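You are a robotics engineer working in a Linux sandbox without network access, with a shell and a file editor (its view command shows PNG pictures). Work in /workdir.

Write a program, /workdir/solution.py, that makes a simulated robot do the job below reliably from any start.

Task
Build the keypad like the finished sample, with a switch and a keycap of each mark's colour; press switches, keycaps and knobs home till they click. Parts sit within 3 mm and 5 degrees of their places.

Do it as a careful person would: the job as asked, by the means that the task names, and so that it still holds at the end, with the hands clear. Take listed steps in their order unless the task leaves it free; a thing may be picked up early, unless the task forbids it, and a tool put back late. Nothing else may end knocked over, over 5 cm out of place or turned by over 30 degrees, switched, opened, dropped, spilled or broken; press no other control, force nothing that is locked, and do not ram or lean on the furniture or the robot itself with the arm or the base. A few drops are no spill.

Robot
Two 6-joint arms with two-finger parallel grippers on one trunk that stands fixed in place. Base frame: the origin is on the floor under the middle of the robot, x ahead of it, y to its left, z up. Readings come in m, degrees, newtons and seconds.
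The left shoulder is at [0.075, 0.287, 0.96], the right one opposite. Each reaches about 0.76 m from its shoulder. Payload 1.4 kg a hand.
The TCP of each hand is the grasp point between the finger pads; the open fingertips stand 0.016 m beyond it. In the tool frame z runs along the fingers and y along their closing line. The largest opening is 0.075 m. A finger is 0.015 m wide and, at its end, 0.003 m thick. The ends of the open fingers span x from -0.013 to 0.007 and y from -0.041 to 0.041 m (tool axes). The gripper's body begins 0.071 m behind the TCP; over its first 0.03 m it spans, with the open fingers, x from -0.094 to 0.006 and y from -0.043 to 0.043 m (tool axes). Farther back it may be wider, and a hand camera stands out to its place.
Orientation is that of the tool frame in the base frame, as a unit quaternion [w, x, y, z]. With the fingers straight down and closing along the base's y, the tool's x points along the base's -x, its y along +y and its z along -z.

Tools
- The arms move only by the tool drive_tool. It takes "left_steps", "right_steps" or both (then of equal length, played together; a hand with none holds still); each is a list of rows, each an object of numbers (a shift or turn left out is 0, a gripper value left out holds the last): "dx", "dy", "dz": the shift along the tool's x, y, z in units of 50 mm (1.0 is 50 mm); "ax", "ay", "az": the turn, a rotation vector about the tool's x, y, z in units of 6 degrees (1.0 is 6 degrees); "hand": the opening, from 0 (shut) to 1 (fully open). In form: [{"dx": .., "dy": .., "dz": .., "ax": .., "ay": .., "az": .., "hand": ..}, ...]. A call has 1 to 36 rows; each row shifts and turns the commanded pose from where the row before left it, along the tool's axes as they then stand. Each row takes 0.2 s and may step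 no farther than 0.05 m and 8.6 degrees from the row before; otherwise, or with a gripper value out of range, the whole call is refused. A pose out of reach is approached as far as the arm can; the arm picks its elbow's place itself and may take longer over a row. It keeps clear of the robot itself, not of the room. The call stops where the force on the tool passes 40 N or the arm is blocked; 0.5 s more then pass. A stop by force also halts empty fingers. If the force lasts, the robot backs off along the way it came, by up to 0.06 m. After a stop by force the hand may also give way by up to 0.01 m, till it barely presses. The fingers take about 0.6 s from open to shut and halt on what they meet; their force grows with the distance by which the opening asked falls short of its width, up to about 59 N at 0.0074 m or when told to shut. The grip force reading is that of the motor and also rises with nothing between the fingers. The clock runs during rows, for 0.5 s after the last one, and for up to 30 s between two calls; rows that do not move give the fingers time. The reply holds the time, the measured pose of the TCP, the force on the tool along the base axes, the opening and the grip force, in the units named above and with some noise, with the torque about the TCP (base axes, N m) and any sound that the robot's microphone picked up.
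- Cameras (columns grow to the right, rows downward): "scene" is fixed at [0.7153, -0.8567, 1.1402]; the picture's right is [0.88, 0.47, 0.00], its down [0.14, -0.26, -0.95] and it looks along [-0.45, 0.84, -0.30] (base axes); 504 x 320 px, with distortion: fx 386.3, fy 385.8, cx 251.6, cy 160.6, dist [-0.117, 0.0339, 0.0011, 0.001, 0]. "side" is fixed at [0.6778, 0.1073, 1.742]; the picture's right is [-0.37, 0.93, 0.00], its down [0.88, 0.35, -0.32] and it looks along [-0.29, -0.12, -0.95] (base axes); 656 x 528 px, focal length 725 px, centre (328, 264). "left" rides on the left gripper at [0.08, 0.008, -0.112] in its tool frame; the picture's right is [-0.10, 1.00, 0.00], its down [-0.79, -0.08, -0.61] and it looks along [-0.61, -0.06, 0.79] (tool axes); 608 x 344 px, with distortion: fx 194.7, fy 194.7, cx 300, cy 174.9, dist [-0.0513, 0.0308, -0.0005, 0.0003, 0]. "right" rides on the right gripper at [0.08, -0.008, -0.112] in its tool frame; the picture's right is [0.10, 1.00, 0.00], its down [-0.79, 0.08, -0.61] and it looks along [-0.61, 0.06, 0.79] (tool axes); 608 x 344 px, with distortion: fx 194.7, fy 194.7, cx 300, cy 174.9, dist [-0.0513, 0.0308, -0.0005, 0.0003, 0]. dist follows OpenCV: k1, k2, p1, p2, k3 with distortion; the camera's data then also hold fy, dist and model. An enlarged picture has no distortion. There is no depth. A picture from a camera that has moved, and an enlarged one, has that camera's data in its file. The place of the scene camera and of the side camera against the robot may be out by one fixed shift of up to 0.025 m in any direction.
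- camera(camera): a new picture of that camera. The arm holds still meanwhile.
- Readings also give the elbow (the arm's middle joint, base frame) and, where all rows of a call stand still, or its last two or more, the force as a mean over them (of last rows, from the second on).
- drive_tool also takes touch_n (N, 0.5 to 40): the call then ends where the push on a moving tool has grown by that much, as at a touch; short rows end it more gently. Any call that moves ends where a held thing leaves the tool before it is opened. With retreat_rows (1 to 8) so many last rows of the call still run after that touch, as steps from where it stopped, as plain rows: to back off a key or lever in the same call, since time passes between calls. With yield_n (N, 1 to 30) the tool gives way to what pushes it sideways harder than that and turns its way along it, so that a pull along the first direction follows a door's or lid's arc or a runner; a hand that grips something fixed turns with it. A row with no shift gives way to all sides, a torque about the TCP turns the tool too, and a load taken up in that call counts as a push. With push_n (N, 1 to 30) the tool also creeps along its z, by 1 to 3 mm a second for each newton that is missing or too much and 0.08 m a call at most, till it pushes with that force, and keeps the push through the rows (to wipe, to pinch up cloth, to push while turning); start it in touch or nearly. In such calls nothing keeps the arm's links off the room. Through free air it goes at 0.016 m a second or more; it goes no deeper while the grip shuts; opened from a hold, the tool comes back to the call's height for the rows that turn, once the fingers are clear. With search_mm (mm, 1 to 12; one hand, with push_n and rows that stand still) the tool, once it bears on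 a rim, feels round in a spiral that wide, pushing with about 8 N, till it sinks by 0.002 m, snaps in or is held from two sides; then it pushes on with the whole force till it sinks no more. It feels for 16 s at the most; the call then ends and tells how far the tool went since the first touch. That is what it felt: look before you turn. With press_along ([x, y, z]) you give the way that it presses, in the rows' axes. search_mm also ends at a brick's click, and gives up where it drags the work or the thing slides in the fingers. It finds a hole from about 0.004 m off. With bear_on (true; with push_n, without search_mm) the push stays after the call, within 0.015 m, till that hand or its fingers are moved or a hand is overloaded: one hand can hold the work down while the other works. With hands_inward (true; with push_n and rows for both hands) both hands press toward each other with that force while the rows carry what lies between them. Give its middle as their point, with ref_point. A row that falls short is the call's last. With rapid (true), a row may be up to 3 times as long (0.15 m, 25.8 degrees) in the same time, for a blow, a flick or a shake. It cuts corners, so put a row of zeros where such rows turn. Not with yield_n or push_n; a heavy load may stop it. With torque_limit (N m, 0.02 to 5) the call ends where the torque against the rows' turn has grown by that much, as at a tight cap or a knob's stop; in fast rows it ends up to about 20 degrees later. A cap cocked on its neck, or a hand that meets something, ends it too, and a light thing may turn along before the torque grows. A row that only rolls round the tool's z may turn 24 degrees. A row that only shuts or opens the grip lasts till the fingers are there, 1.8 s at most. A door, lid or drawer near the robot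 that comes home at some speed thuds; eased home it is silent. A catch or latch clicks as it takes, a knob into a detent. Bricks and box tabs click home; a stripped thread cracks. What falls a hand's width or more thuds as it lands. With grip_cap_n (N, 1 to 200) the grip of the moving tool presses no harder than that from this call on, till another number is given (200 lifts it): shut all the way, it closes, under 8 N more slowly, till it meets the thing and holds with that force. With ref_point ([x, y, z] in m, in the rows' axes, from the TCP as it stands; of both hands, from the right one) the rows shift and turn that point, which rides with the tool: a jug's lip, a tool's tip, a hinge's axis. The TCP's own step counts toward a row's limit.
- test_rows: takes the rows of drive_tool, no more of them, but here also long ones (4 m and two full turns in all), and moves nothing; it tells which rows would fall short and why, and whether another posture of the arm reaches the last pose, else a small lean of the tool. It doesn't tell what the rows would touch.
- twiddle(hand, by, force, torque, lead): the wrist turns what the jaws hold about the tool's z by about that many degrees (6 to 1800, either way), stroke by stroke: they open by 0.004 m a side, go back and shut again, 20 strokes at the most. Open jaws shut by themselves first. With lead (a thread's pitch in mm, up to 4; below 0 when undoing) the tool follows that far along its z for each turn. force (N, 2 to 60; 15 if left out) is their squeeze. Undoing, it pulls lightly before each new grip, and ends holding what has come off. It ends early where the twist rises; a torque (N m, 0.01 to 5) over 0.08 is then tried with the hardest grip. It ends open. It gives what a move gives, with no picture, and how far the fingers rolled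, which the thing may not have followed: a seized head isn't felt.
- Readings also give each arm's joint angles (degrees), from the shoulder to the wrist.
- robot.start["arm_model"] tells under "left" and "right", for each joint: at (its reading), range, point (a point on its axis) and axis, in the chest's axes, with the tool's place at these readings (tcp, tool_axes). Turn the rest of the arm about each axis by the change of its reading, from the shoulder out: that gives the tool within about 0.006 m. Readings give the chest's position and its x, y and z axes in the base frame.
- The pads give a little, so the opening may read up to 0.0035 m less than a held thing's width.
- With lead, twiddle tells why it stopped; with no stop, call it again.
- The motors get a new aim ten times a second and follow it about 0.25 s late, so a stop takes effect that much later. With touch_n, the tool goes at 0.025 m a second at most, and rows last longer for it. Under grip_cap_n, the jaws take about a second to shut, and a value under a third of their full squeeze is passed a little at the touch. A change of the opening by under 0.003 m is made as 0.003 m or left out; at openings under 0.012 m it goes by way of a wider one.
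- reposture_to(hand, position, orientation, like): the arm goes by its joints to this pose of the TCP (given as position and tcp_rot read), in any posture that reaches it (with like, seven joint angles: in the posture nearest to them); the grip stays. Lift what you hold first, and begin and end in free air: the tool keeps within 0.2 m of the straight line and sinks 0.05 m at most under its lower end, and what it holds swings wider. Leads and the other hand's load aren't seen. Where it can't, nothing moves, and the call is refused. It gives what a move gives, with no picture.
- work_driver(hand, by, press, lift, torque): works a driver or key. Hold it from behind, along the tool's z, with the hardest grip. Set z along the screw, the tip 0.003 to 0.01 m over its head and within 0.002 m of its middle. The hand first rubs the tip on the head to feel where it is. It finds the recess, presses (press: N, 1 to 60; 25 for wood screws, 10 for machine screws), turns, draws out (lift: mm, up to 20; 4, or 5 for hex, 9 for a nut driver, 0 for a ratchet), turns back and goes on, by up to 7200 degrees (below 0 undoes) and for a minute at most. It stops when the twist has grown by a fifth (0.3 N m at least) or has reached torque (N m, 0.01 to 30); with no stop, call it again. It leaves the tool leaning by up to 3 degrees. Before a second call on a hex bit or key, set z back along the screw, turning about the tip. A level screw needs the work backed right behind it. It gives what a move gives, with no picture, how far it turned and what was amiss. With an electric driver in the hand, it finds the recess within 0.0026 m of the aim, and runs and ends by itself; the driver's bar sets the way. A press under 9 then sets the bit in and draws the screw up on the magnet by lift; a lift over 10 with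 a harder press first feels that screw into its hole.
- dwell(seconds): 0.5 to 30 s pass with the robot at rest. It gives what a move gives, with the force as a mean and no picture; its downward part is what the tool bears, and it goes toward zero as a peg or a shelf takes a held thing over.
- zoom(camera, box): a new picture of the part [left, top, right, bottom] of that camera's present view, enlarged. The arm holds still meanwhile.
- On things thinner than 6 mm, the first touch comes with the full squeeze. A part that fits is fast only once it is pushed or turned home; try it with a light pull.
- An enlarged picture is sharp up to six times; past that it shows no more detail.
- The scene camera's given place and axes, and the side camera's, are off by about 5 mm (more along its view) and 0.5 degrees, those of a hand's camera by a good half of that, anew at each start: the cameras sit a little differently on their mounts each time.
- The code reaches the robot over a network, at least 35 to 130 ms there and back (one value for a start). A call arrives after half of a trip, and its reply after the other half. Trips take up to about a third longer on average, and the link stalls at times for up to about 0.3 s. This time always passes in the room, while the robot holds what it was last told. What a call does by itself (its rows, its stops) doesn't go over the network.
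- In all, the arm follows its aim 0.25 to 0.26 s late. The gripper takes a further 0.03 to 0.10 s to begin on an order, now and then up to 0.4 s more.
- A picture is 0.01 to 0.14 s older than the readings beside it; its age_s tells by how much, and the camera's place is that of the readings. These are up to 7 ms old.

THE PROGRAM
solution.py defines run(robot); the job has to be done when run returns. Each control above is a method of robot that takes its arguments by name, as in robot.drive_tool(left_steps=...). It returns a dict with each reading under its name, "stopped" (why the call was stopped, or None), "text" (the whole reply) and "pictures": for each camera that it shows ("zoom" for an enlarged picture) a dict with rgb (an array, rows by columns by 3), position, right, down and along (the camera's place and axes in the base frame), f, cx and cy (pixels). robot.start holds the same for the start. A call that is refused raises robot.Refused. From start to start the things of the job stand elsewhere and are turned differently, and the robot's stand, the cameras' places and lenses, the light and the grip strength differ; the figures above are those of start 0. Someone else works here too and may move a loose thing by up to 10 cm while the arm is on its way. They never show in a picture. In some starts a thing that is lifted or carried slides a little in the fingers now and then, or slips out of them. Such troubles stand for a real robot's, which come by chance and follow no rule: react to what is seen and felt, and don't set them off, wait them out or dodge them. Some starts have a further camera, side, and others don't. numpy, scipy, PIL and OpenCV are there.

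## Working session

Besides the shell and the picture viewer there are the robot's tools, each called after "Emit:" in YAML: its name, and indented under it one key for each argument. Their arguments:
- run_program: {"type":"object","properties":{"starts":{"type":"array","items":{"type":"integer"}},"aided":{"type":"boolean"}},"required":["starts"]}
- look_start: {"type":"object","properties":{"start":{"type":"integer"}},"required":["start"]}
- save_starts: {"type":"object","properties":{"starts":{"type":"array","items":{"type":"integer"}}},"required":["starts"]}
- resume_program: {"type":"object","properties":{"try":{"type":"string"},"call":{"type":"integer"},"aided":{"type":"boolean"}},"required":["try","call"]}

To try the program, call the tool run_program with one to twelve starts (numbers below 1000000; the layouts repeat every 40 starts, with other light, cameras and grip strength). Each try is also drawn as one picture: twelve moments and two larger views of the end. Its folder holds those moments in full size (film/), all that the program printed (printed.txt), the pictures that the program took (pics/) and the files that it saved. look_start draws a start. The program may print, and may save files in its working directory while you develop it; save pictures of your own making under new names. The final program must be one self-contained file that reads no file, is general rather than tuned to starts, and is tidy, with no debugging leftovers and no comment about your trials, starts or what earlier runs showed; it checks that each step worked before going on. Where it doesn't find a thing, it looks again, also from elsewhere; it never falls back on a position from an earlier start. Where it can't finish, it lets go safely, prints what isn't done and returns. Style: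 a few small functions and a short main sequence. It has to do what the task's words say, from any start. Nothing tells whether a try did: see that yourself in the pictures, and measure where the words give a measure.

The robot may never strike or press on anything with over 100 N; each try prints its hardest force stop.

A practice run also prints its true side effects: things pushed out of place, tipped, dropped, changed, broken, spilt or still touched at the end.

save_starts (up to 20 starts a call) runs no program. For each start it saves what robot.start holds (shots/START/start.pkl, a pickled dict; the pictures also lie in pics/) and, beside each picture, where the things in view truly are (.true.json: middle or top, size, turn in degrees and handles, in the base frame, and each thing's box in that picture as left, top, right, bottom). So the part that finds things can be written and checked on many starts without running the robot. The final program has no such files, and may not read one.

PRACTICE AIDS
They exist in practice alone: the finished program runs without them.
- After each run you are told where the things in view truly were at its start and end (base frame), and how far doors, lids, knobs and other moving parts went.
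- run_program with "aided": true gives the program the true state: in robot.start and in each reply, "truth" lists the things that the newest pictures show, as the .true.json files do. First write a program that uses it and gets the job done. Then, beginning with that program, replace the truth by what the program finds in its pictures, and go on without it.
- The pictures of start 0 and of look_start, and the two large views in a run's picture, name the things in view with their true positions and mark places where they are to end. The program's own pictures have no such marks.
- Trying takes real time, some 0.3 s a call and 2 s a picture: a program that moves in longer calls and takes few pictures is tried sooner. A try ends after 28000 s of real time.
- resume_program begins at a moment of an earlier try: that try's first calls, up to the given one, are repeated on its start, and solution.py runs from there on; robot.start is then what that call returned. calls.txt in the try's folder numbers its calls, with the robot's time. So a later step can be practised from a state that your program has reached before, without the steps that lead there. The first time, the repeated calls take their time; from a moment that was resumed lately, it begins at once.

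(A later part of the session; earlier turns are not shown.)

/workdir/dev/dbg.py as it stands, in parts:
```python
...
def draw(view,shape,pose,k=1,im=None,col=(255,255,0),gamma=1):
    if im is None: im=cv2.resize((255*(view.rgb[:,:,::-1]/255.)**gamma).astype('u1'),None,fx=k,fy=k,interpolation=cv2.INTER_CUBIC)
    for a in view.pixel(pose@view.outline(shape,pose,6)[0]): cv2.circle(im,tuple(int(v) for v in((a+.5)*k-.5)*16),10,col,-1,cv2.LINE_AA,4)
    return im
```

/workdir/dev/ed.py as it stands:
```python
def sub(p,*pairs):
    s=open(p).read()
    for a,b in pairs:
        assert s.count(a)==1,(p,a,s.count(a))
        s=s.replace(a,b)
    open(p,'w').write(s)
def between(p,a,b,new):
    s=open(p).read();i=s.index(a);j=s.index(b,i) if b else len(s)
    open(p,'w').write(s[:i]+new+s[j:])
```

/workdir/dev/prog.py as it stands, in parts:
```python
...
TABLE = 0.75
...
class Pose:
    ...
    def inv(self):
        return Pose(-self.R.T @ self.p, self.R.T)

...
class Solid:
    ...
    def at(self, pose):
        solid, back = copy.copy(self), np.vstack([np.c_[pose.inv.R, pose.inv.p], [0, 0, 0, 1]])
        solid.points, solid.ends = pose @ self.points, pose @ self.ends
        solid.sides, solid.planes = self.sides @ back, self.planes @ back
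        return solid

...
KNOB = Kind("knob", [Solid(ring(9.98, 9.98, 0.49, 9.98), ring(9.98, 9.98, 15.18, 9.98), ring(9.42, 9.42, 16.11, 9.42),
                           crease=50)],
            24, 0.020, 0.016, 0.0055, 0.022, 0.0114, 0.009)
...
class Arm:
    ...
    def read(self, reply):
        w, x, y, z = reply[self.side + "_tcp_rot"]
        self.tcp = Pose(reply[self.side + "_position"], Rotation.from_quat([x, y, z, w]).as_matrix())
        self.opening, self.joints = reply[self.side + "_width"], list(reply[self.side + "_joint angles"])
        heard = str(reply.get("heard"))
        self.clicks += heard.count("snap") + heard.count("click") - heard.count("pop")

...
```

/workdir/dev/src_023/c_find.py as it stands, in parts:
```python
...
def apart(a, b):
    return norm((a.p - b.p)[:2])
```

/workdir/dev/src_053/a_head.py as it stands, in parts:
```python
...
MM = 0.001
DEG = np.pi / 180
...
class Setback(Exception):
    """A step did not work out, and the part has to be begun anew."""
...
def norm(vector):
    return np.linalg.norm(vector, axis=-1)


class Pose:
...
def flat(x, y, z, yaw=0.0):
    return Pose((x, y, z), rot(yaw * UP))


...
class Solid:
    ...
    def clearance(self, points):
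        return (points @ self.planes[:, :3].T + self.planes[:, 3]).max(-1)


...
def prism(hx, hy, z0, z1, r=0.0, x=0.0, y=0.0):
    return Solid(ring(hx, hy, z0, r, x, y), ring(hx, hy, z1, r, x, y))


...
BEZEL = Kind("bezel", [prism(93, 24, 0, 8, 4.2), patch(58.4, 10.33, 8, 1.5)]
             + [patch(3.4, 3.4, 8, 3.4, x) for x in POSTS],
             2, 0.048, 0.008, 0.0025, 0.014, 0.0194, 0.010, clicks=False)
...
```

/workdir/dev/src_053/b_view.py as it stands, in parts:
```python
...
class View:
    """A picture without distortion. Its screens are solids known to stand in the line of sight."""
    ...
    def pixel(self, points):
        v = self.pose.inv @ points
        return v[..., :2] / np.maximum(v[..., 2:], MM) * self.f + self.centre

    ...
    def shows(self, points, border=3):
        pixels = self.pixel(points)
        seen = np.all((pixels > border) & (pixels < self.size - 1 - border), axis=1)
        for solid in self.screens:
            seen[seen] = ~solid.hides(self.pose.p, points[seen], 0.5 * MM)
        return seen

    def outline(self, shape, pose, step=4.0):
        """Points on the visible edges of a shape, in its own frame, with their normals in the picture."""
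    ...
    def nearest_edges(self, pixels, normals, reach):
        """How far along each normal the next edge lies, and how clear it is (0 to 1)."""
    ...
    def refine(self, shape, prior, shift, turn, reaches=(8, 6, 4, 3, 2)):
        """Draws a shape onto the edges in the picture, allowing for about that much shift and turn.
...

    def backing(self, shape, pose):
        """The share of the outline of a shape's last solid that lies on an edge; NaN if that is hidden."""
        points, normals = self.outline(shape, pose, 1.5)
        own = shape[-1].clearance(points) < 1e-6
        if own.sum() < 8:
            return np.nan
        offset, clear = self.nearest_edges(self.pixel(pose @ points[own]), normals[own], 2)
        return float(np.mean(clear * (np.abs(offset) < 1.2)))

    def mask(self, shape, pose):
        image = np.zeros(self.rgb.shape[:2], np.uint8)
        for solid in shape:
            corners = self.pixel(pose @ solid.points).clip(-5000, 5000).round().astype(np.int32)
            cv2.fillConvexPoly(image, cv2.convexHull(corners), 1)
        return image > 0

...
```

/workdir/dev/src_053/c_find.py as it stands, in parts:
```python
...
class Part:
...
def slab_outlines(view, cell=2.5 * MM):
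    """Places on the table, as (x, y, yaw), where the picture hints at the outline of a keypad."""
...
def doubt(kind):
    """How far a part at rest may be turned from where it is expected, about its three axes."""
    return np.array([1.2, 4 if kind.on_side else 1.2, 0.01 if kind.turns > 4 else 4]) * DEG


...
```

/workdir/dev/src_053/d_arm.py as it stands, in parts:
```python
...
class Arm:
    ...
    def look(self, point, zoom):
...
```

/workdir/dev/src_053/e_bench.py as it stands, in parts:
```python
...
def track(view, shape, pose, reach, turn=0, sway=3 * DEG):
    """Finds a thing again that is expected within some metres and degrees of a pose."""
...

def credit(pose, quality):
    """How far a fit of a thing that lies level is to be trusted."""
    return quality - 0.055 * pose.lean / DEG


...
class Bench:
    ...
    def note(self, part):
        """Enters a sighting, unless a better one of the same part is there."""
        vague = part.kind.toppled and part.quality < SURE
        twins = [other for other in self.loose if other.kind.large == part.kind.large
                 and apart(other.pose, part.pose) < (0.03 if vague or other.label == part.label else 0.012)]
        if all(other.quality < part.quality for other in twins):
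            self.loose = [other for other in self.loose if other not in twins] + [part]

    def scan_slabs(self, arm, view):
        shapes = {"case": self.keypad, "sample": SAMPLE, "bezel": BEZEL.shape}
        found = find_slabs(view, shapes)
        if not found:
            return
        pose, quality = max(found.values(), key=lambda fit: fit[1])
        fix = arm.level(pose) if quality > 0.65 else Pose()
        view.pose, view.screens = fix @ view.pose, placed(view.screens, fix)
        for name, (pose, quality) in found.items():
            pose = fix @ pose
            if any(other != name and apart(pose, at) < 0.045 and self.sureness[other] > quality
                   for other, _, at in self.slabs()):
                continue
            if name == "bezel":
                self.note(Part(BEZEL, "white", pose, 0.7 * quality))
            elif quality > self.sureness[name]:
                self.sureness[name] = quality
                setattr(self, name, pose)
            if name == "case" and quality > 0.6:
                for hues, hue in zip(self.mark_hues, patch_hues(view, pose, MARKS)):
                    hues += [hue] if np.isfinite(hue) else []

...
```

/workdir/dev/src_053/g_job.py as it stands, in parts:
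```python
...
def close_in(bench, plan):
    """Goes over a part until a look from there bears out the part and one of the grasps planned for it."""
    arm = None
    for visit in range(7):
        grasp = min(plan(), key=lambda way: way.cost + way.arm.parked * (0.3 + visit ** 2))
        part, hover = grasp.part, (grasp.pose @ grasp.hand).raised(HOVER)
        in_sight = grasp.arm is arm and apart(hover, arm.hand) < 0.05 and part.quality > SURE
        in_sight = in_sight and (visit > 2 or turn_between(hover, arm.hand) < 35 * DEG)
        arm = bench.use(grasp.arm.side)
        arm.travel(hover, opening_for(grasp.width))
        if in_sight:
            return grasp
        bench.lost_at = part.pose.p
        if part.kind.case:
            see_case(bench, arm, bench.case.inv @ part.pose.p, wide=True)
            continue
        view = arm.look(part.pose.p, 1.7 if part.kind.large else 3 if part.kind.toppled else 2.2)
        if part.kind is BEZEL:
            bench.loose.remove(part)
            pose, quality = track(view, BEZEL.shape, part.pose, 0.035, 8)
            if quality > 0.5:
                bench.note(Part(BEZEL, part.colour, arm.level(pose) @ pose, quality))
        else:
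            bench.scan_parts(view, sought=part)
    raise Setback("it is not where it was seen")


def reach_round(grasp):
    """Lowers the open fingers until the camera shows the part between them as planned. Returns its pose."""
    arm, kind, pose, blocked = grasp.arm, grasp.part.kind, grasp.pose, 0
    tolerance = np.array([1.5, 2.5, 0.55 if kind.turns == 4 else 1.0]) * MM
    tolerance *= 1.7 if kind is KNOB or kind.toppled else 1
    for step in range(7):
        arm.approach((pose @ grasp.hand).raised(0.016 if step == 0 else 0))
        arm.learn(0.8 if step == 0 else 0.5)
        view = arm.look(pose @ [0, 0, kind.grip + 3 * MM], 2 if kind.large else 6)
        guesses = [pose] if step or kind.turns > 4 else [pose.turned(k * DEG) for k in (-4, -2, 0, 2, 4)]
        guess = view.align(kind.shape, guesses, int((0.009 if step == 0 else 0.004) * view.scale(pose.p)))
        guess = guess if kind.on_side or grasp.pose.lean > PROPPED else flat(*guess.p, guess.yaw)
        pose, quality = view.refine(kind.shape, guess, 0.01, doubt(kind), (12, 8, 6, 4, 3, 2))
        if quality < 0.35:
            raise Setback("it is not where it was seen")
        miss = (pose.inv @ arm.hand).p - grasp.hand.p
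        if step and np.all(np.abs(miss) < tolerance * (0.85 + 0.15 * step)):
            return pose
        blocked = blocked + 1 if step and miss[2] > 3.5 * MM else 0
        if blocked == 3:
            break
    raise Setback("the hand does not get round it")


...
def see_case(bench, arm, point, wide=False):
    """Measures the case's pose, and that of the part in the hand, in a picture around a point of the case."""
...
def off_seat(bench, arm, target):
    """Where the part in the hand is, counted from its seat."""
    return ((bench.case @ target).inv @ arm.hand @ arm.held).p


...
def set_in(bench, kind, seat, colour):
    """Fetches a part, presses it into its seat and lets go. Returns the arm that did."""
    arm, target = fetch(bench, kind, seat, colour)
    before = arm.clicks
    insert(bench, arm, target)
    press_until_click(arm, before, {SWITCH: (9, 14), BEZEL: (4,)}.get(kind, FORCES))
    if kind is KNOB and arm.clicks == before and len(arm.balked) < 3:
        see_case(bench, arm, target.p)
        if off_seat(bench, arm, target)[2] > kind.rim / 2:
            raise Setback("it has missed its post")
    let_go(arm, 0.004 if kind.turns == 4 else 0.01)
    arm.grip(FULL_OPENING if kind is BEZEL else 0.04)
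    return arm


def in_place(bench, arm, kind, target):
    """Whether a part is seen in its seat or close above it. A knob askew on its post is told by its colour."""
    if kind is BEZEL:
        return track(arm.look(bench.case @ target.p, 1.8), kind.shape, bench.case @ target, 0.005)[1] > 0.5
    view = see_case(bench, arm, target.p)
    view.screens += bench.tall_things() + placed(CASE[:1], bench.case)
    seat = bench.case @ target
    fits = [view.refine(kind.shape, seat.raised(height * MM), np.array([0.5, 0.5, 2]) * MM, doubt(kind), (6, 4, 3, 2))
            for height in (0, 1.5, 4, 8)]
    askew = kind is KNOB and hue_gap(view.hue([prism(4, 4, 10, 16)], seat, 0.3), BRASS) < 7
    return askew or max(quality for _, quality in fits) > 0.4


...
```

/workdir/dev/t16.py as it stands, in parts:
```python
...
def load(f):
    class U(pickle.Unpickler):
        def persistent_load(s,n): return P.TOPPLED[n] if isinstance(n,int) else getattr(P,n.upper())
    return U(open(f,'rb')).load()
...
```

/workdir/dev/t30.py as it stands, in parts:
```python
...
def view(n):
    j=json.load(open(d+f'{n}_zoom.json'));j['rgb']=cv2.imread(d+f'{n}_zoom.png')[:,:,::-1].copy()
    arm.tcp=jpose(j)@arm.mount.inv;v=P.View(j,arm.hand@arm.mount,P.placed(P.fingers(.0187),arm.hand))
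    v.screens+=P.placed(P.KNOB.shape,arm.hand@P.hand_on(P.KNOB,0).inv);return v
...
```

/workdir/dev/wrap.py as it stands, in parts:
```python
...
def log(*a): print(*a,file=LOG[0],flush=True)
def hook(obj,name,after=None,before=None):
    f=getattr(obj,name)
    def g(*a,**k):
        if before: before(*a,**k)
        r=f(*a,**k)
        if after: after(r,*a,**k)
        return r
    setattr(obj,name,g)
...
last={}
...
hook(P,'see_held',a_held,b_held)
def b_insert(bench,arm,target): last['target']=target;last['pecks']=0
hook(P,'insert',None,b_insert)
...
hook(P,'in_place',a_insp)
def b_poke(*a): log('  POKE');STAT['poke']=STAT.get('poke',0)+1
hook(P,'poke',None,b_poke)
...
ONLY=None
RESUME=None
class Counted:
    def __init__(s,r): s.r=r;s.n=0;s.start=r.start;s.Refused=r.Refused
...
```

View /workdir/view/g.png

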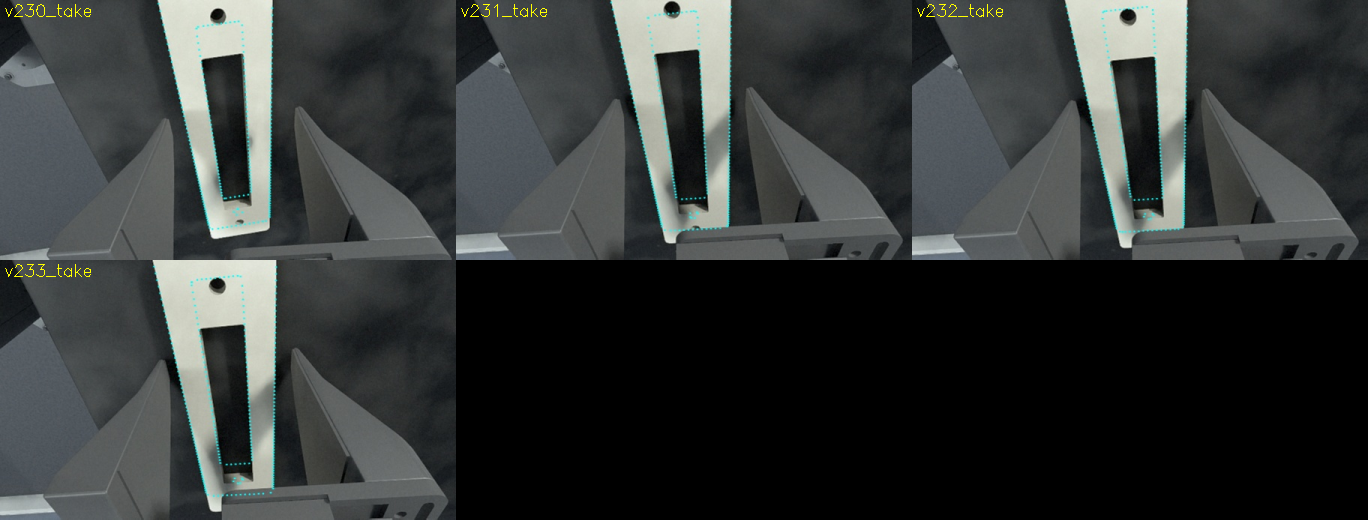

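```bash
cd /workdir; cat dev/src/c_find.py; cat dev/src/f_plan.py
```

```text
# ---------------------------------------------------------------- finding things

@dataclass(eq=False)
class Part:
    kind: Kind
    colour: str
    pose: Pose
    quality: float

    @property
    def label(self):
        return self.kind.name, self.colour


AREA = np.array([[0.18, -0.48], [0.74, 0.62]])
PROPPED = 8 * DEG  # a part that leans more than this has come to rest against something


def slab_outlines(view, cell=2.5 * MM):
    """Places on the table, as (x, y, yaw), where the picture hints at the outline of a keypad."""
    xs, ys = np.meshgrid(np.arange(*AREA[:, 0], cell), np.arange(*AREA[:, 1], cell))
    points = np.dstack([xs, ys, np.full_like(xs, TABLE + 0.014)])
    seen = view.shows(points.reshape(-1, 3), 6).reshape(xs.shape)
    x, y, w, h = cv2.boundingRect(seen.astype(np.uint8))
    xs, ys, points, seen = (a[y:y + max(h, 1), x:x + max(w, 1)] for a in (xs, ys, points, seen))
    top = cv2.remap(view.smooth, view.pixel(points).astype(np.float32), None, cv2.INTER_LINEAR)
    field = cv2.copyMakeBorder(grain(top, 1.2) * seen[..., None], *[50] * 4, cv2.BORDER_CONSTANT)
    rim = np.array([(x, 24 * s, 0, 1) for x in range(-90, 91, 3) for s in (-1, 1)]
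                   + [(93 * s, y, 1, 0) for y in np.arange(-21, 22, 1.5) for s in (-1, 1)])
    best, yaws = np.zeros(xs.shape), np.zeros(xs.shape)
    for yaw, scale in product(np.arange(0, 180, 5) * DEG, (0.92, 1.0, 1.08)):
        R = rot(yaw * UP)[:2, :2]
        image, (x, y) = stencil(rim[:, :2] @ R.T * scale * MM / cell, rim[:, 2:] @ R.T)
        score = cv2.matchTemplate(field, image, cv2.TM_CCORR)[50 + y:, 50 + x:][:xs.shape[0], :xs.shape[1]]
        yaws[score > best], best = yaw, np.maximum(best, score)
    for _ in range(8):
        at = np.unravel_index(best.argmax(), best.shape)
        if best[at] < 0.2:
            break
        yield xs[at], ys[at], yaws[at]
        best[np.hypot(xs - xs[at], ys - ys[at]) < 0.02] = 0


def coloured(view, pose):
    """Whether several colours show within the outline of a keypad."""
    hues = view.hues[view.mask([prism(58, 24, 0, 20)], pose)]
    shown = [np.sum(hue_gap(hues, hue) < 12) > 12 * (view.scale(pose.p) * MM) ** 2 for hue in HUES.values()]
    return sum(shown) >= 4


def find_slabs(view, shapes):
    """The best fit in a picture, as (pose, quality), of each of the named shapes that it shows."""
    fits = []
    for (x, y, yaw), (name, shape) in product(slab_outlines(view), shapes.items()):
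        for half_turn in (0,) if name == "bezel" else (0, np.pi):
            guess = flat(x, y, CASE_FOOT, yaw + half_turn)
            pose = view.align(shape, [guess.turned(k * DEG) for k in (-3, 0, 3)], 14)
            pose, quality = view.refine(shape, pose, 0.015, 3 * DEG, (10, 8, 6, 4, 3, 2))
            if abs(pose.p[2] - TABLE) < 0.04 and pose.lean < 9 * DEG and (name == "bezel") != coloured(view, pose):
                fits.append((quality * view.shows(pose @ shape[0].points + 0.015 * UP).mean() ** 0.3, name, pose))
    found = {}
    for quality, name, pose in sorted(fits, key=lambda fit: -fit[0]):
        if quality > 0.5 and name not in found and all(apart(pose, other) > 0.045 for other, _ in found.values()):
            found[name] = pose, quality
    return found


def colour_spots(view, covered):
    """Places on the table where the picture shows a patch of colour of about a part's size."""
    hues = np.where(covered, np.nan, view.hues)
    spots = []
    for hue, spread in ((0, 14), (42, 28), (134, 45), (218, 25), (268, 25)):
        mask = cv2.morphologyEx((hue_gap(hues, hue) <= spread).astype(np.uint8), cv2.MORPH_CLOSE, np.ones((3, 3)))
        _, _, stats, middles = cv2.connectedComponentsWithStats(mask)
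        for (_, _, w, h, area), middle in zip(stats[1:], middles[1:]):
            spot = view.ground(middle, TABLE + 0.007)
            scale = view.scale(spot) * MM
            inside = np.all((spot[:2] > AREA[0]) & (spot[:2] < AREA[1]))
            if inside and area > max(20, 35 * scale ** 2) and max(w, h) < 70 * scale:
                spots.append(spot)
    return spots


def doubt(kind):
    """How far a part at rest may be turned from where it is expected, about its three axes."""
    return np.array([1.2, 4 if kind.on_side else 1.2, 0.01 if kind.turns > 4 else 4]) * DEG


def fit_part(view, kind, spot, quarter=0, propped=False):
    """A part of a given sort, turned within one quarter of the circle, fitted to a spot of colour; or None."""
    yaws = [0] if kind.turns > 4 else range(90 * quarter, 90 * quarter + 90, 9)
    reach = int(9 * MM * view.scale(spot)) + 2
    pose = view.align(kind.shape, [flat(*spot[:2], TABLE, yaw * DEG) for yaw in yaws], reach)
    sway = doubt(kind) + propped * np.array([PROPPED, PROPPED, 0])
    pose, quality = view.refine(kind.shape, pose, 0.01, sway, (6, 4, 3, 2) if reach > 20 or propped else (4, 3, 2))
    hue, brass = view.hue(kind.shape, pose, 0.12 if kind.toppled else 0.25), kind.name == "knob"
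    if quality < 0.4 or np.isnan(hue) or brass and hue_gap(hue, BRASS) > 7 or propped and pose.lean < PROPPED:
        return None
    if kind.hollow and kind.turns > 1 and not view.backing(kind.shape, pose) > 0.55:
        return None
    return Part(kind, "brass" if brass else min(HUES, key=lambda name: hue_gap(HUES[name], hue)), pose, quality)


def merit(view, part, stain):
    """How well a part explains a patch of colour: by its edges, by the pixels that it covers and by its hollow."""
    shape, pose = part.kind.shape, part.pose
    painted = view.mask(shape, pose)
    if part.kind.name == "switch":
        base, body = (norm(pose @ solid.points.mean(0) - view.pose.p) for solid in shape[:2])
        painted = view.mask(shape[1:], pose) & ~(view.mask(shape[:1], pose) & (base < body))
    hollow = np.nan_to_num(view.backing(shape, pose) - 0.35) if part.kind.hollow else 0.0
    return part.quality + np.sum(painted & stain) / np.sum(painted | stain) + 0.4 * hollow - 0.6 * pose.lean


def identify(view, spot, upset):
    """The part at a spot of colour, if any. Those that are upset, given by name and colour, may lie any way up."""
    part = fit_part(view, SWITCH, spot) or surest(fit_part(view, kind, spot) for kind in (KEYCAP, KNOB))
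    hue = view.hue([prism(6, 6, -3, 3)], Pose(spot), 0.1)
    names = {name for name, colour in upset if hue_gap(hue, HUES.get(colour, BRASS)) < 15}
    if names:
        stain = (hue_gap(view.hues, hue) < 18) & view.mask([prism(14, 14, -7, 14, 14)], Pose(spot))
        parts = [part] + [fit_part(view, kind, spot, quarter) for kind in TOPPLED if kind.name in names
                          for quarter in range(4 if kind.turns == 1 else 1)]
        parts += [fit_part(view, kind, spot, propped=True) for kind in (SWITCH, KEYCAP, KNOB) if kind.name in names]
        part = max(filter(None, parts), key=lambda part: merit(view, part, stain), default=None)
    return part and replace(part, quality=part.quality * min(1.0, view.scale(spot) / 2500) ** 0.5)


def surest(parts):
    return max(filter(None, parts), key=lambda part: part.quality, default=None)


def find_parts(view, covered, upset):
    """The small parts in a picture. Upset ones may touch others, so the colour that is left over is tried again."""
    parts = []
    for _ in range(2 if upset else 1):
        found = filter(None, (identify(view, spot, upset) for spot in colour_spots(view, covered)))
        for part in sorted(found, key=lambda part: -part.quality):
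            if all(apart(part.pose, other.pose) > 0.014 for other in parts):
                parts.append(part)
                covered = covered | widened(view.mask(part.kind.shape, part.pose))
    return parts


def widened(mask):
    return cv2.dilate(mask.astype(np.uint8), np.ones((3, 3))) > 0


# ---------------------------------------------------------------- choosing a grasp

HOVER = 0.058
STOP_COST = 3
WIDEST = np.array([(119, 0, -117), (55, 0, -95), (8, -75, -80), (8, 75, -80), (-98, -72, -80), (-98, 72, -80)]) * MM
CROSSBEAM = prism(150, 900, 0, 868)
NO_PADS = np.zeros((0, 3))
BULK = np.array([(x, y, z) for x, z in ((103, -93), (119, -117), (63, -120)) for y in range(-28, 29, 14)]
                + [(x, y, -66) for x in (-98, -72, -45, 8) for y in range(-46, 47, 23)]) * MM


@dataclass
class Grasp:
    cost: float
    arm: Arm
    part: Part
    pose: Pose      # of the part as it lies
    hand: Pose      # in the frame of that pose
    width: float    # of the part between the fingers
    target: Pose    # of that pose: in the case's frame for a seat, in the base frame for a stop on the table
    stop: bool


def hand_on(kind, tilt, shift=0.0, heading=0.0):
    """The hand's pose on a part. With no heading it closes along the part's y."""
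    R, side = tool(0, tilt), 1 if tilt >= 0 else -1
    lowest = np.array([1 + 5.3 * side, 0, 15.7]) * MM
    return flat(0, 0, 0, heading) @ Pose([-shift - side * 5.5 * MM * np.cos(tilt) ** 6, 0, kind.grip] - R @ lowest, R)


def opening_for(width):
    return width + (0.011 if 0.01 < width < 0.04 else 0.016)


def finger_points(opening):
    return np.array([(7 - u * (12 + 22.5 * v), side * (opening / MM / 2 + w * (2.8 + 3.7 * v)), 15.5 - 21.5 * v)
                     for u, v, w, side in product((0, 0.5, 1), np.linspace(0, 1, 9), (0, 1), (-1, 1))]) * MM


def effort(arm, hand, pads, obstacles):
    """A cost that grows as the joints near their limits, as the hand comes close to things, and where it failed."""
    tcp = arm.tcp_for(hand)
    q = np.array([joints_for(arm.side, tcp.raised(h)) for h in (0, HOVER)]).T / DEG
    spare = np.array([(q[2] - 33) / 24, (88 - abs(q[3])) / 10, (118 - abs(q[5])) / 16, (116 - q[1]) / 8]).min(1)
    points = hand @ np.vstack([BULK, pads])
    room = np.array([solid.clearance(points) for solid in obstacles] + [np.ones(len(points))])
    room[-1, :len(BULK)] = points[:len(BULK), 2] - TABLE - 6 * MM
    room = np.r_[room.min(1), CROSSBEAM.clearance(tcp @ WIDEST).min() - 3 * MM]
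    crowding = (np.clip(5 * MM - room, 0, 0.015) / (2.5 * MM)) ** 2 + 8 * np.clip(1 - room / (2 * MM), 0, 1)
    failures = sum(apart(hand, other) < 0.04 and turn_between(hand, other) < 20 * DEG for other in arm.balked)
    return 25 * np.sum(np.maximum(0, 1 - spare) ** 2) + crowding.sum() + 5 * failures


def holds(kind, stop):
    """Ways to hold a part, as the hand's pose on it, the width between the fingers and a cost."""
    tilts = (-28, -20, -8, 8, 20, 32, 44) if kind.toppled else range(-24 if kind is BEZEL else 0, 46, 4)
    for tilt, shift in product(tilts, (0.015, 0.035) if kind is BEZEL else (0,)):
        hand, cost = hand_on(kind, tilt * DEG, shift), (0.15 if stop else 0.8) * (tilt / 10) ** 2
        yield hand, kind.width, cost
        if stop and not kind.large and not kind.toppled:
            yield hand_on(kind, tilt * DEG, 0.004), kind.width, cost + 2
        if kind.on_side:
            for heading in (90, 180, 270):
                yield hand_on(kind, tilt * DEG, heading=heading * DEG), kind.width, cost
        elif stop and kind.turns == 4:
            yield hand_on(kind, tilt * DEG, heading=45 * DEG), 1.4 * kind.width, 5 * cost + 8


def grasps(bench, part, at, targets, stop):
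    """For each arm and hold, the best way to take a part from a pose to a target, and the cost of its second half."""
    around, at_target = bench.obstacles(part), bench.obstacles(part, case=stop)
    poses = [at.turned(turn) for turn in turns(part.kind)]
    for arm, (hand, width, cost) in product(bench.arms.values(), holds(part.kind, stop)):
        pads = finger_points(opening_for(width))
        picks = [effort(arm, pose @ hand, pads, around) + 0.2 * turn_between(pose @ hand, arm.hand) for pose in poses]
        places = [effort(arm, (target if stop else bench.case @ target) @ hand, pads, at_target) + extra + cost
                  for target, extra in targets]
        pose, (target, _) = poses[np.argmin(picks)], targets[np.argmin(places)]
        yield Grasp(min(picks) + min(places), arm, part, pose, hand, width, target, stop), min(places)


def cheapest(ways):
    return min(ways, key=lambda grasp: grasp.cost)


def turns(kind):
    return np.arange(kind.turns) * 2 * np.pi / kind.turns


def table_grid():
    xs, ys = np.meshgrid(np.arange(*AREA[:, 0], 0.01), np.arange(*AREA[:, 1], 0.01))
    return np.c_[xs.ravel(), ys.ravel(), np.full(xs.size, TABLE)]


def strain(points, side, easy):
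    """A cost that grows as points lie beyond a distance that is easy to reach for an arm."""
    reach = distance(points, side)
    return (np.maximum(0, np.maximum(reach - easy, 0.26 - reach)) / 0.035) ** 2


def strains(points, easy):
    return np.array([strain(points, side, easy) for side in BASES])


def free_spot(bench, part, side):
    """An empty place on the table for a part, within easy reach of an arm."""
    spots, goal = table_grid(), bench.site or bench.case
    obstacles = bench.obstacles(part) + bench.board + [prism(104, 35, -30, 30).at(goal)]
    room = np.min([solid.clearance(spots + 0.004 * UP) for solid in obstacles], axis=0)
    cramped = np.maximum(0, (0.125 if part.kind.large else 0.038) - room) / 0.006
    remote = np.maximum(0, bench.outside(spots) + (0.05 if part.kind.large else 0.02)) / 0.005
    cost = cramped ** 2 + remote ** 2 + norm(spots - goal.p) + 4 * np.maximum(0, spots[:, 0] - 0.5)
    return spots[np.argmin(cost + strain(spots, side, 0.47) + 0.3 * strain(spots, nearest_side(part.pose.p), 0.5))]


def ways_aside(bench, part, side):
    """Grasps that take a part to an empty place on the table."""
    spot = free_spot(bench, part, side)
    targets = [(flat(*spot, yaw * DEG), 0) for yaw in range(-90, 91, 30)]
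    return [grasp for grasp, _ in grasps(bench, part, part.pose, targets, stop=True)]


def ways_upright(bench, part):
    """Grasps that take a toppled part to an empty place and on the way tip it towards upright."""
    spot, targets = free_spot(bench, part, nearest_side(part.pose.p)), []
    tips = ((64, 0), (52, 4), (40, 12), (0, 25)) if part.kind.on_side else ((72, 0), (64, 4), (0, 25))
    for (tip, cost), yaw in product(tips, range(0, 360, 30)):
        R = rot(yaw * DEG * UP) @ rot([0, -tip * DEG, 0])
        targets.append((Pose(spot - (part.kind.points @ R[2]).min() * UP, R), cost))
    return [grasp for grasp, _ in grasps(bench, part, part.pose, targets, stop=True)]


def ways_to_seat(bench, part, seat, may_stop):
    """Grasps for the way to the seat, and for a stop on the table if a new grip there may be much better."""
    if part.kind.toppled:
        return ways_upright(bench, part)
    beside = any(kind is part.kind and apart(pose, seat) < 0.025 for kind, pose in bench.fitted)
    between = beside * (30 if part.kind is KEYCAP else 4)
    targets = [(seat.turned(turn), between * abs(np.sin(turn))) for turn in turns(part.kind)]
    direct, placing = zip(*grasps(bench, part, part.pose, targets, stop=False))
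    if not may_stop or cheapest(direct).cost < min(placing) + STOP_COST:
        return direct
    detours = ways_aside(bench, part, direct[np.argmin(placing)].arm.side)
    onward = cheapest(grasp for grasp, _ in grasps(bench, part, cheapest(detours).target, targets, stop=False))
    return [*direct, *(replace(grasp, cost=grasp.cost + onward.cost + STOP_COST) for grasp in detours)]


def least_effort(bench, part, *gone):
    """What it costs at the least to take a part from the table, once some others are gone."""
    around = bench.obstacles(part, *gone)
    ways = product(bench.arms.values(), holds(part.kind, stop=True), turns(part.kind))
    return min(effort(arm, part.pose.turned(turn) @ hand, finger_points(opening_for(width)), around) + cost
               for arm, (hand, width, cost), turn in ways)


def ways_to_free(bench, part):
    """Grasps that take away a neighbour which makes a part hard to take; none if no such one is easier to take."""
    now = least_effort(bench, part)
    costs = {other: least_effort(bench, part, other) + least_effort(bench, other) for other in bench.loose
             if now > 8 and other is not part and other.quality > SURE and not other.kind.large
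             and apart(other.pose, part.pose) < 0.2}
    neighbour = min(costs, key=costs.get, default=None)
    return ways_aside(bench, neighbour, nearest_side(bench.case.p)) if neighbour and costs[neighbour] < now - 4 else []


def takes_up(centres, R, point):
    """Whether the case, standing at each of the centres, is on or close beside a point of the table."""
    return (np.abs((point - centres) @ R)[..., :2] < (0.128, 0.058)).all(-1)


def in_the_way(bench, centres, R):
    """For each loose part, whether it lies where the case would stand at each of the centres."""
    return np.array([takes_up(centres, R, part.pose.p) & (not part.kind.large) for part in bench.loose])


def hinders(bench, centres, R, part):
    """Whether the case stands where the camera comes down low when the hand has to lean far out for a part."""
    if not part or part.kind.large:
        return False
    arm = bench.arms[nearest_side(part.pose.p)]
    pose = min((part.pose.turned(turn) for turn in np.arange(0, 360, 15 if part.kind.turns > 4 else 90) * DEG),
               key=lambda pose: distance(pose @ (-0.16, 0, 0), arm.side))
    elbow = joints_for(arm.side, arm.tcp_for(pose @ hand_on(part.kind, 32 * DEG)))[2]
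    return (elbow < 52 * DEG) & takes_up(centres, R, pose @ (-0.16, 0, 0))


def assembly_cost(bench, centres, R):
    """How hard it is to bring the missing parts to their seats, with the case at each of the centres."""
    costs = []
    for kind, seat, colour in bench.missing():
        fitting = strains(centres + R @ seat.p, 0.45)
        part = bench.best(kind, colour)
        picking = strains(part.pose.p, 0.48)[:, None] if part else np.zeros((2, 1))
        costs.append(np.minimum((fitting + picking).min(0), fitting.min(0) + picking.min(0) + 1.5)
                     + 35 * hinders(bench, centres, R, part))
    return len(SEATS) * np.mean(costs, axis=0)


def work_site(bench):
    """The place on the table where the case is best worked on; None if that is where it stands."""
    case, centres = bench.case, table_grid() + (CASE_FOOT - TABLE) * UP
    fixed = bench.board + [prism(108, 46, -30, 30).at(part.pose) for part in bench.loose if part.kind.large]
    must_go = any(solid.clearance(case.p) < 0 for solid in bench.barred)
    best, site = assembly_cost(bench, case.p[None], case.R)[0] - 22 + 200 * must_go, None
    for turn in np.arange(-90, 91, 15) * DEG:
        R = rot((case.yaw + turn) * UP)
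        rims = centres[:, None] + FOOTPRINT @ R.T
        cost = assembly_cost(bench, centres, R) + 4 * in_the_way(bench, centres, R).sum(0) + turn ** 2
        cost += np.min([strains(case @ (x * MM, 0, 0), 0.52)[:, None] + strains(centres + R[:, 0] * x * MM, 0.48)
                        for x in POSTS], axis=(0, 1))
        if bench.site:
            cost += 5 * np.minimum(1, norm(centres - bench.site.p) / 0.06 + 2 * turn_between(Pose(R=R), bench.site))
        cost[bench.outside(rims).max(1) > -0.008] = np.inf
        for solid in fixed + bench.barred:
            cost[solid.clearance(rims).min(1) < 0] = np.inf
        if cost.min() < best:
            best, site = cost.min(), Pose(centres[cost.argmin()], R)
    return site


def ways_to_site(bench):
    """Grasps on the case's posts that take it to the work site."""
    ways, pads = [], finger_points(0.022)
    around = bench.obstacles(case=False)[:-len(POSTS)]
    for x, heading in product(POSTS, np.arange(0, 360, 15) * DEG):
        frame = flat(x * MM, 0, 0, heading)
        kind = Kind("case", placed(bench.keypad, frame.inv), 1, 0.006, 0.033, 0.018, case=frame.inv)
        part = Part(kind, "grey", bench.case @ frame, 1.0)
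        on_case = [prism(3, 3, 0, 33.4, x=-x)] + [box(other).at(seat) for other, seat in bench.fitted]
        for arm, tilt in product(bench.arms.values(), np.arange(0, 46, 5) * DEG):
            hand = hand_on(kind, tilt)
            cost = 0.3 * (tilt / (10 * DEG)) ** 2 + 3 * np.cos(heading) ** 2
            for case in (bench.case, bench.site):
                cost += effort(arm, case @ frame @ hand, pads, around + placed(on_case, case))
            ways.append(Grasp(cost, arm, part, part.pose, hand, kind.width, bench.site @ frame, True))
    return ways


def case_route(bench, arm, start, goal):
    """Poses on the way of the carried case that are within reach and keep it off the sample."""
    def cost(route):
        rims = np.vstack([pose @ arm.holding.kind.case @ FOOTPRINT for pose in route])
        room = prism(96, 27, -200, 200).at(bench.sample).clearance(rims).min() if bench.sample else 1.0
        reach = max(effort(arm, pose @ arm.held.inv, NO_PADS, []) for pose in route[::3])
        return reach + 1000 * max(0.0, 0.035 - room) + 0.2 * len(route)

    middle, turn = Pose((start.p + goal.p) / 2, start.R), (start.inv @ goal).yaw
    stops = [middle.moved([x, y, 0]).turned(k * turn)
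             for x, y, k in product((0, -0.05, -0.1), (0, -0.08, 0.08), (0, 0.5, 1))]
    return min((glide(start, stop, 0.016, 3 * DEG) + glide(stop, goal, 0.016, 3 * DEG) for stop in stops), key=cost)


def choose_poke(bench, point):
    """The arm, and the hand's pose in the case's frame, that suit best for pressing on a point of the case."""
    obstacles, ways = bench.obstacles(case=False), []
    for arm, swerve, tilt in product(bench.arms.values(), range(-45, 46, 15), range(8, 46, 4)):
        reach = bench.case @ point - BASES[arm.side]
        R = tool(np.arctan2(reach[1], reach[0]) + swerve * DEG - bench.case.yaw, tilt * DEG)
        hand = Pose(point - R @ (TIP - [1.5 * MM, 0, 0]), R)
        cost = effort(arm, bench.case @ hand, NO_PADS, obstacles) + 0.3 * (tilt / 10) ** 2 + abs(swerve) / 15
        ways.append((cost, arm, hand))
    return min(ways, key=lambda way: way[0])[1:]
```

```bash
cd /workdir/dev; python3 - <<'EOF'
from ed import *
sub('src/b_view.py' if 'def backing' in open('src/b_view.py').read() else 'src/a_head.py',
('''    def mask(self, shape, pose):''',
'''    def crosswise(self, shape, pose):
        """The share of a shape's outline that lies on an edge, counting only what runs across its length."""
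        points, normals = self.outline(shape, pose, 2.0)
        if len(points) < 12:
            return 0.0
        pixels = self.pixel(pose @ points)
        along = self.pixel(pose @ (points + (MM, 0, 0))) - pixels
        weight = ((normals * along).sum(1) / norm(along)) ** 2
        offset, clear = self.nearest_edges(pixels, normals, 2)
        return float(np.sum(weight * clear * (np.abs(offset) < 1.5)) / (np.sum(weight) + 1))

    def mask(self, shape, pose):'''))
sub('src/e_bench.py',
('''def credit(pose, quality):''',
'''def fit_bezel(view, pose):
    """Fits the bezel anew along its length. Its long sides suit it anywhere, so its ends, slot and holes decide."""
    fits = [view.refine(BEZEL.shape, pose @ Pose((x * MM, 0, 0)), 0.01, 3 * DEG) for x in range(-32, 33, 4)]
    return max(((fit, min(quality, view.crosswise(BEZEL.shape, fit))) for fit, quality in fits), key=lambda fit: fit[1])


def credit(pose, quality):'''))
EOF
sh mk.sh; cat > tb.py <<'EOF'
import sys,json,glob,re,time,numpy as np,cv2
from PIL import Image
import prog as P, wrap
from dbg import draw
def view_of(f):
    j=json.load(open(f[:-4]+'.json'));j['rgb']=np.array(Image.open(f).convert('RGB'))
    return P.View(j,P.Pose(j['position'],np.array([j['right'],j['down'],j['along']]).T))
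run=sys.argv[1];d=glob.glob(f'/workdir/runs/{run}*')[0]
print(json.load(open(d+'/pics/696_zoom.json')).keys())
v=view_of(d+'/pics/696_zoom.png')
p=P.flat(.4527,.0213,.7555,-91.7*P.DEG)
p,q=P.track(v,P.BEZEL.shape,p,.01,4);print(p,q,v.crosswise(P.BEZEL.shape,p))
t=time.time();p2,q=P.fit_bezel(v,p);print(p2,q,time.time()-t)
cv2.imwrite('/workdir/view/g.png',np.hstack([draw(v,P.BEZEL.shape,p),draw(v,P.BEZEL.shape,p2)]))
EOF
python3 tb.py 053_start11020
```

```text
dict_keys(['position', 'right', 'down', 'along', 'f', 'cx', 'cy', 'age_s'])
<[461.   30.1 752.4] [  0.1  -2.8 -91.8]> 0.6567339897155762 0.1537534549238976
<[460.5  14.9 753. ] [  0.6  -3.3 -91.8]> 0.9544424414634705 0.18480372428894043
```

```bash
cd /workdir/dev; python3 - <<'EOF'
from ed import *
between('src/e_bench.py','def fit_bezel(','def credit(',
'''def along_bezel(view, pose, quality):
    """Shifts a fit of the bezel to where its ends, slot and holes are, as its long sides suit it anywhere."""
    fits = [view.refine(BEZEL.shape, pose @ Pose((x * MM, 0, 0)), 0.01, 3 * DEG) for x in range(-32, 33, 4)]
    return max([(pose, quality), *fits],
               key=lambda fit: fit[1] + view.crosswise(BEZEL.shape, fit[0]) + 0.15 * (fit[0] is pose))


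''')
sub('src/e_bench.py',
('''        found = find_slabs(view, shapes)
''','''        found = find_slabs(view, shapes, self.sample if self.colours else None)
'''))
sub('src/c_find.py',
('''def find_slabs(view, shapes):
    """The best fit in a picture, as (pose, quality), of each of the named shapes that it shows."""
    fits = []
    for (x, y, yaw), (name, shape) in product(slab_outlines(view), shapes.items()):
''','''def find_slabs(view, shapes, sample):
    """The best fit in a picture, as (pose, quality), of each of the named shapes that it shows.

    The keypad grows ever more like the sample, so once that has its place, the two are told apart by it.
    """
    fits = []
    for (x, y, yaw), (name, shape) in product(slab_outlines(view), shapes.items()):
        if sample and (name == "sample") != (prism(112, 36, -9, 9).at(sample).clearance(np.r_[x, y, TABLE]) < 0):
            continue
'''))
sub('src/g_job.py',
('''            pose, quality = track(view, BEZEL.shape, part.pose, 0.035, 8)
''','''            pose, quality = along_bezel(view, *track(view, BEZEL.shape, part.pose, 0.035, 8))
'''),
('''        pose, quality = view.refine(kind.shape, guess, 0.01, doubt(kind), (12, 8, 6, 4, 3, 2))
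''','''        fit = view.refine(kind.shape, guess, 0.01, doubt(kind), (12, 8, 6, 4, 3, 2))
        pose, quality = along_bezel(view, *fit) if kind is BEZEL else fit
'''),
('''    if kind is KNOB and arm.clicks == before and len(arm.balked) < 3:
        see_case(bench, arm, target.p)
        if off_seat(bench, arm, target)[2] > kind.rim / 2:
            raise Setback("it has missed its post")
''','''    if kind in (BEZEL, KNOB) and arm.clicks == before and len(arm.balked) < 3:
        if kind is KNOB:
            see_case(bench, arm, target.p)
        if off_seat(bench, arm, target)[2] > kind.rim / 2:
            raise Setback("it has missed its post")
'''),
('''def in_place(bench, arm, kind, target):
    """Whether a part is seen in its seat or close above it. A knob askew on its post is told by its colour."""
    if kind is BEZEL:
        return track(arm.look(bench.case @ target.p, 1.8), kind.shape, bench.case @ target, 0.005)[1] > 0.5
''','''def bezel_in_place(bench, arm, seat):
    """Whether the bezel is seen in its seat. If it is seen off it, it is entered as a loose part again."""
    view = arm.look(seat.p, 1.8)
    pose, quality = along_bezel(view, *track(view, BEZEL.shape, seat, 0.005))
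    if quality > 0.5 and apart(pose, seat) > 0.011:
        bench.note(Part(BEZEL, "white", pose, quality))
        return False
    return quality > 0.5


def in_place(bench, arm, kind, target):
    """Whether a part is seen in its seat or close above it. A knob askew on its post is told by its colour."""
    if kind is BEZEL:
        return bezel_in_place(bench, arm, bench.case @ target)
'''))
s=open('wrap.py').read()
s=s.replace("def b_poke(*a)","""def a_along(r,view,pose,q):
    view.fits.append((P.BEZEL.shape,*r));view.fits+=view.fits[-1:]*3
    log('   along',pose.inv@r[0],f'q {q:.2f}->{r[1]:.2f} cross {view.crosswise(P.BEZEL.shape,pose):.2f}->{view.crosswise(P.BEZEL.shape,r[0]):.2f}')
hook(P,'along_bezel',a_along)
def b_letgo(arm,by):
    if arm.holding.kind is P.BEZEL and 'target' in last and last.get('bench') and last['bench'].case: log('   released at',P.off_seat(last['bench'],arm,last['target'])*1000)
hook(P,'let_go',None,b_letgo)
def b_poke(*a)""").replace("def b_insert(bench,arm,target): last['target']=target","def b_insert(bench,arm,target): last['bench']=bench;last['target']=target")
s=s.replace("RESUME=None\n","RESUME=None\n")
open('wrap.py','w').write(s)
EOF
sh mk.sh; python3 lint.py
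printf "import sys; sys.path.insert(0,'/workdir/dev')\nimport wrap\nwrap.RESUME='/workdir/runs/053_start11020/st/685.pkl'\nrun=wrap.run\n" > /workdir/solution.py
```

```text
once: ['run', '__matmul__']
long insert 32
scan_slabs {'hues'}
attrs never read set()
```

Emit:
resume_program:
  try: "053_start11020"
  call: 685

```text
start 11020: the program ran to its end; ended at 1433 s after 89 calls; force stops 0; side effects: none; picture: runs/054_start11020/film.png
truly, at the start (base frame, m): keypad case middle [0.573, 0.05, 0.768], turned -88.0 degrees; keypad bezel middle [0.455, 0.02, 0.754], turned -90.0 degrees; green key switch middle [0.49, 0.253, 0.758], turned 66.0 degrees; green keycap middle [0.557, -0.176, 0.755], turned 177.0 degrees; red key switch middle [0.575, -0.094, 0.758], turned -135.0 degrees; red keycap middle [0.593, -0.214, 0.755], turned 139.0 degrees; blue key switch middle [0.631, 0.066, 0.758], turned 25.0 degrees; blue keycap middle [0.471, -0.113, 0.755], turned -170.0 degrees; yellow key switch middle [0.458, 0.187, 0.758], turned -79.0 degrees; yellow keycap middle [0.421, -0.115, 0.755], turned -90.0 degrees; purple key switch middle [0.484, 0.29, 0.758], turned 106.0 degrees; purple keycap middle [0.515, -0.165, 0.755], turned -44.0 degrees; orange key switch middle [0.44, 0.149, 0.758], turned 75.0 degrees; orange keycap middle [0.414, 0.06, 0.755], turned -60.0 degrees; brass knob middle [0.394, 0.004, 0.758], turned 131.0 degrees; brass knob middle [0.566, -0.258, 0.758], turned 155.0 degrees
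truly, at the end (base frame, m): keypad case middle [0.433, 0.223, 0.768], turned -88.0 degrees; keypad bezel middle [0.434, 0.223, 0.77], turned -88.0 degrees; green key switch middle [0.432, 0.271, 0.769], turned 0.0 degrees; green keycap middle [0.432, 0.271, 0.777], turned -177.0 degrees; red key switch middle [0.432, 0.252, 0.769], turned 92.0 degrees; red keycap middle [0.432, 0.252, 0.777], turned -178.0 degrees; blue key switch middle [0.433, 0.233, 0.769], turned -87.0 degrees; blue keycap middle [0.433, 0.233, 0.777], turned -178.0 degrees; yellow key switch middle [0.434, 0.214, 0.769], turned -176.0 degrees; yellow keycap middle [0.434, 0.214, 0.777], turned -88.0 degrees; purple key switch middle [0.434, 0.194, 0.769], turned 90.0 degrees; purple keycap middle [0.434, 0.194, 0.777], turned -91.0 degrees; orange key switch middle [0.435, 0.175, 0.769], turned 90.0 degrees; orange keycap middle [0.435, 0.175, 0.777], turned -178.0 degrees; brass knob middle [0.431, 0.299, 0.782], turned 132.0 degrees; brass knob middle [0.436, 0.147, 0.782], turned 8.0 degrees
{'calls': 63, 'relay': 1, 'setbacks': {'Not done: green switch': 1, 'Not done: red switch': 1, 'Not done: blue switch': 1, 'Not done: yellow switch': 1, 'Not done: purple switch': 1, 'Not done: orange switch': 1, 'Not done: green keycap': 1, 'Not done: red keycap': 1, 'Not done: blue keycap': 1, 'Not done: yellow keycap': 1, 'Not done: purple keycap': 1, 'Not done: orange keycap': 1}} real 541
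```

```bash
cd /workdir; head -32 runs/054_start11020/log.txt | cut -c1-200; for r in 053_start9033 053_start11033 053_start11000; do echo "--- $r"; grep -n "^!!\|STOP \|^END\|SHORT\|OFF AIM" runs/$r/log.txt | cut -c1-220; done
```

```text
== white bezel t=None real 444
   along <[-12.5   1.   -3.3] [ 6.3 -2.4 -0.1]> q 0.63->0.91 cross 0.26->0.80
  plan w48 white bezel left cost 0.0  tilt 0 from <[451.6   8.5 752.8] [ -0.1  -0.6 -91.9]> q0.91 to <[ 0.  0. 14.] [0. 0. 0.]> 
   along <[0. 0. 0.] [0. 0. 0.]> q 0.88->0.88 cross 0.95->0.95
   take v001 q0.88 tip [-39.1  -0.1  19.3] lean 0.7
   along <[0. 0. 0.] [0. 0. 0.]> q 0.77->0.77 cross 0.54->0.54
   take v002 q0.77 tip [-40.    0.    4.3] lean 0.6
   along <[0. 0. 0.] [0. 0. 0.]> q 0.79->0.79 cross 0.54->0.54
   take v003 q0.79 tip [-40.9   0.5   3.3] lean 0.6
  gripped 46.9 lag [ -0.5   3.9 -10.3]
   see v004 W case q0.75 lean 0.0 agree 4 held q0.84/0.75 d[ 0.1 -0.  -0.1] rel <[  6.  -56.7  48.6] [-0.4 -0.2 -0.5]> rim 19.4
   see v005  case q0.39 lean 0.0 agree 5 held q0.73/0.71/0.71/0.46/0.45/0.53 d[ 0.2 -0.   0.1] rel <[ 2.6 -1.5 29.3] [-0.3 -0.1  0.4]> rim 19.4
   see v006  case q0.46 lean 0.0 agree 6 held q0.74/0.66/0.67/0.53/0.52/0.44 d[0.2 0.  0. ] rel <[ 0.2  0.3 24.2] [-0.  0.  0.]> rim 19.4
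   press 4
   released at [ 0.   1.  -0.1]
   along <[0. 0. 0.] [0. 0. 0.]> q 0.95->0.95 cross 0.84->0.84
  inspect v007 True q0.95
== brass knob t=1299.5 real 468
  scan v008 2 []
  plan w20 brass knob left cost 0.0  tilt 0 from <[389.9  -8.8 752.3] [ -1.4  -0.7 -90. ]> q0.73 to <[-76.   0.  22.] [0. 0. 0.]> 
   take v009 q0.66 tip [-6.2  0.9 26. ] lean 0.9
   take v010 q0.65 tip [-4.6 -0.7  5.2] lean 1.3
  gripped 18.4 lag [ -0.6   5.3 -10.2]
   see v011 W case q0.80 lean 0.0 agree 3 held q0.96/0.81 d[ 0.1  0.1 -0.1] rel <[ 6.5 -1.6 37.5] [-0.7 -0.2  0.3]> rim 11.4
   see v012  case q0.30 lean 0.0 agree 0 held q0.95/0.66/0.66/0.43/0.44/0.28 d[ 0.2 -0.1 -0.2] rel <[-0.1 -0.5 22.1] [-0.6 -0.1  0.2]> rim 11.4
   see v013  case q0.29 lean 0.0 agree 1 held q0.91/0.65/0.64/0.39/0.44/0.29 d[ 0.2 -0.1 -0.3] rel <[ 0.4  0.  16. ] [-0.   0.  -0.2]> rim 11.4
   press 9
  heard snap
   press 16
   see v014  case q0.32 lean 0.0 agree 1
  inspect v015 True q0.77
== brass knob t=1340.8 real 495
--- 053_start9033
295:!! blue keycap: it is not where it was seen
300:!! blue keycap: it is not where it was seen
310:!! blue keycap: it is not where it was seen
346:!! yellow keycap: it is not where it was seen
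364:!! yellow keycap: the hand does not get round it
474:END {'calls': 590, 'relay': 19, 'poke': 5, 'setbacks': {'blue keycap: it is not where it was seen': 3, 'yellow keycap: it is not where it was seen': 1, 'yellow keycap: the hand does not get round it': 1}}
--- 053_start11033
238:!! red keycap: the fingers missed it
247:  STOP stopped in row 1 (right hand): the force on the tool passed its limit at 40 N (the readings are from after the stop); the commanded pose is now the measured one
270:  STOP stopped in row 16 (right hand): the arm was blocked; the commanded pose is now the measured one
297:!! blue keycap: the fingers missed it
302:!! blue keycap: it is not where it was seen
439:END {'calls': 537, 'relay': 13, 'poke': 6, 'setbacks': {'red keycap: the fingers missed it': 1, 'blue keycap: the fingers missed it': 1, 'blue keycap: it is not where it was seen': 1}, 'stops': 2}
--- 053_start11000
90:!! red switch: the hand does not get round it
255:!! green keycap: the fingers missed it
403:END {'calls': 482, 'relay': 10, 'setbacks': {'red switch: the hand does not get round it': 1, 'green keycap: the fingers missed it': 1}, 'poke': 3}
```

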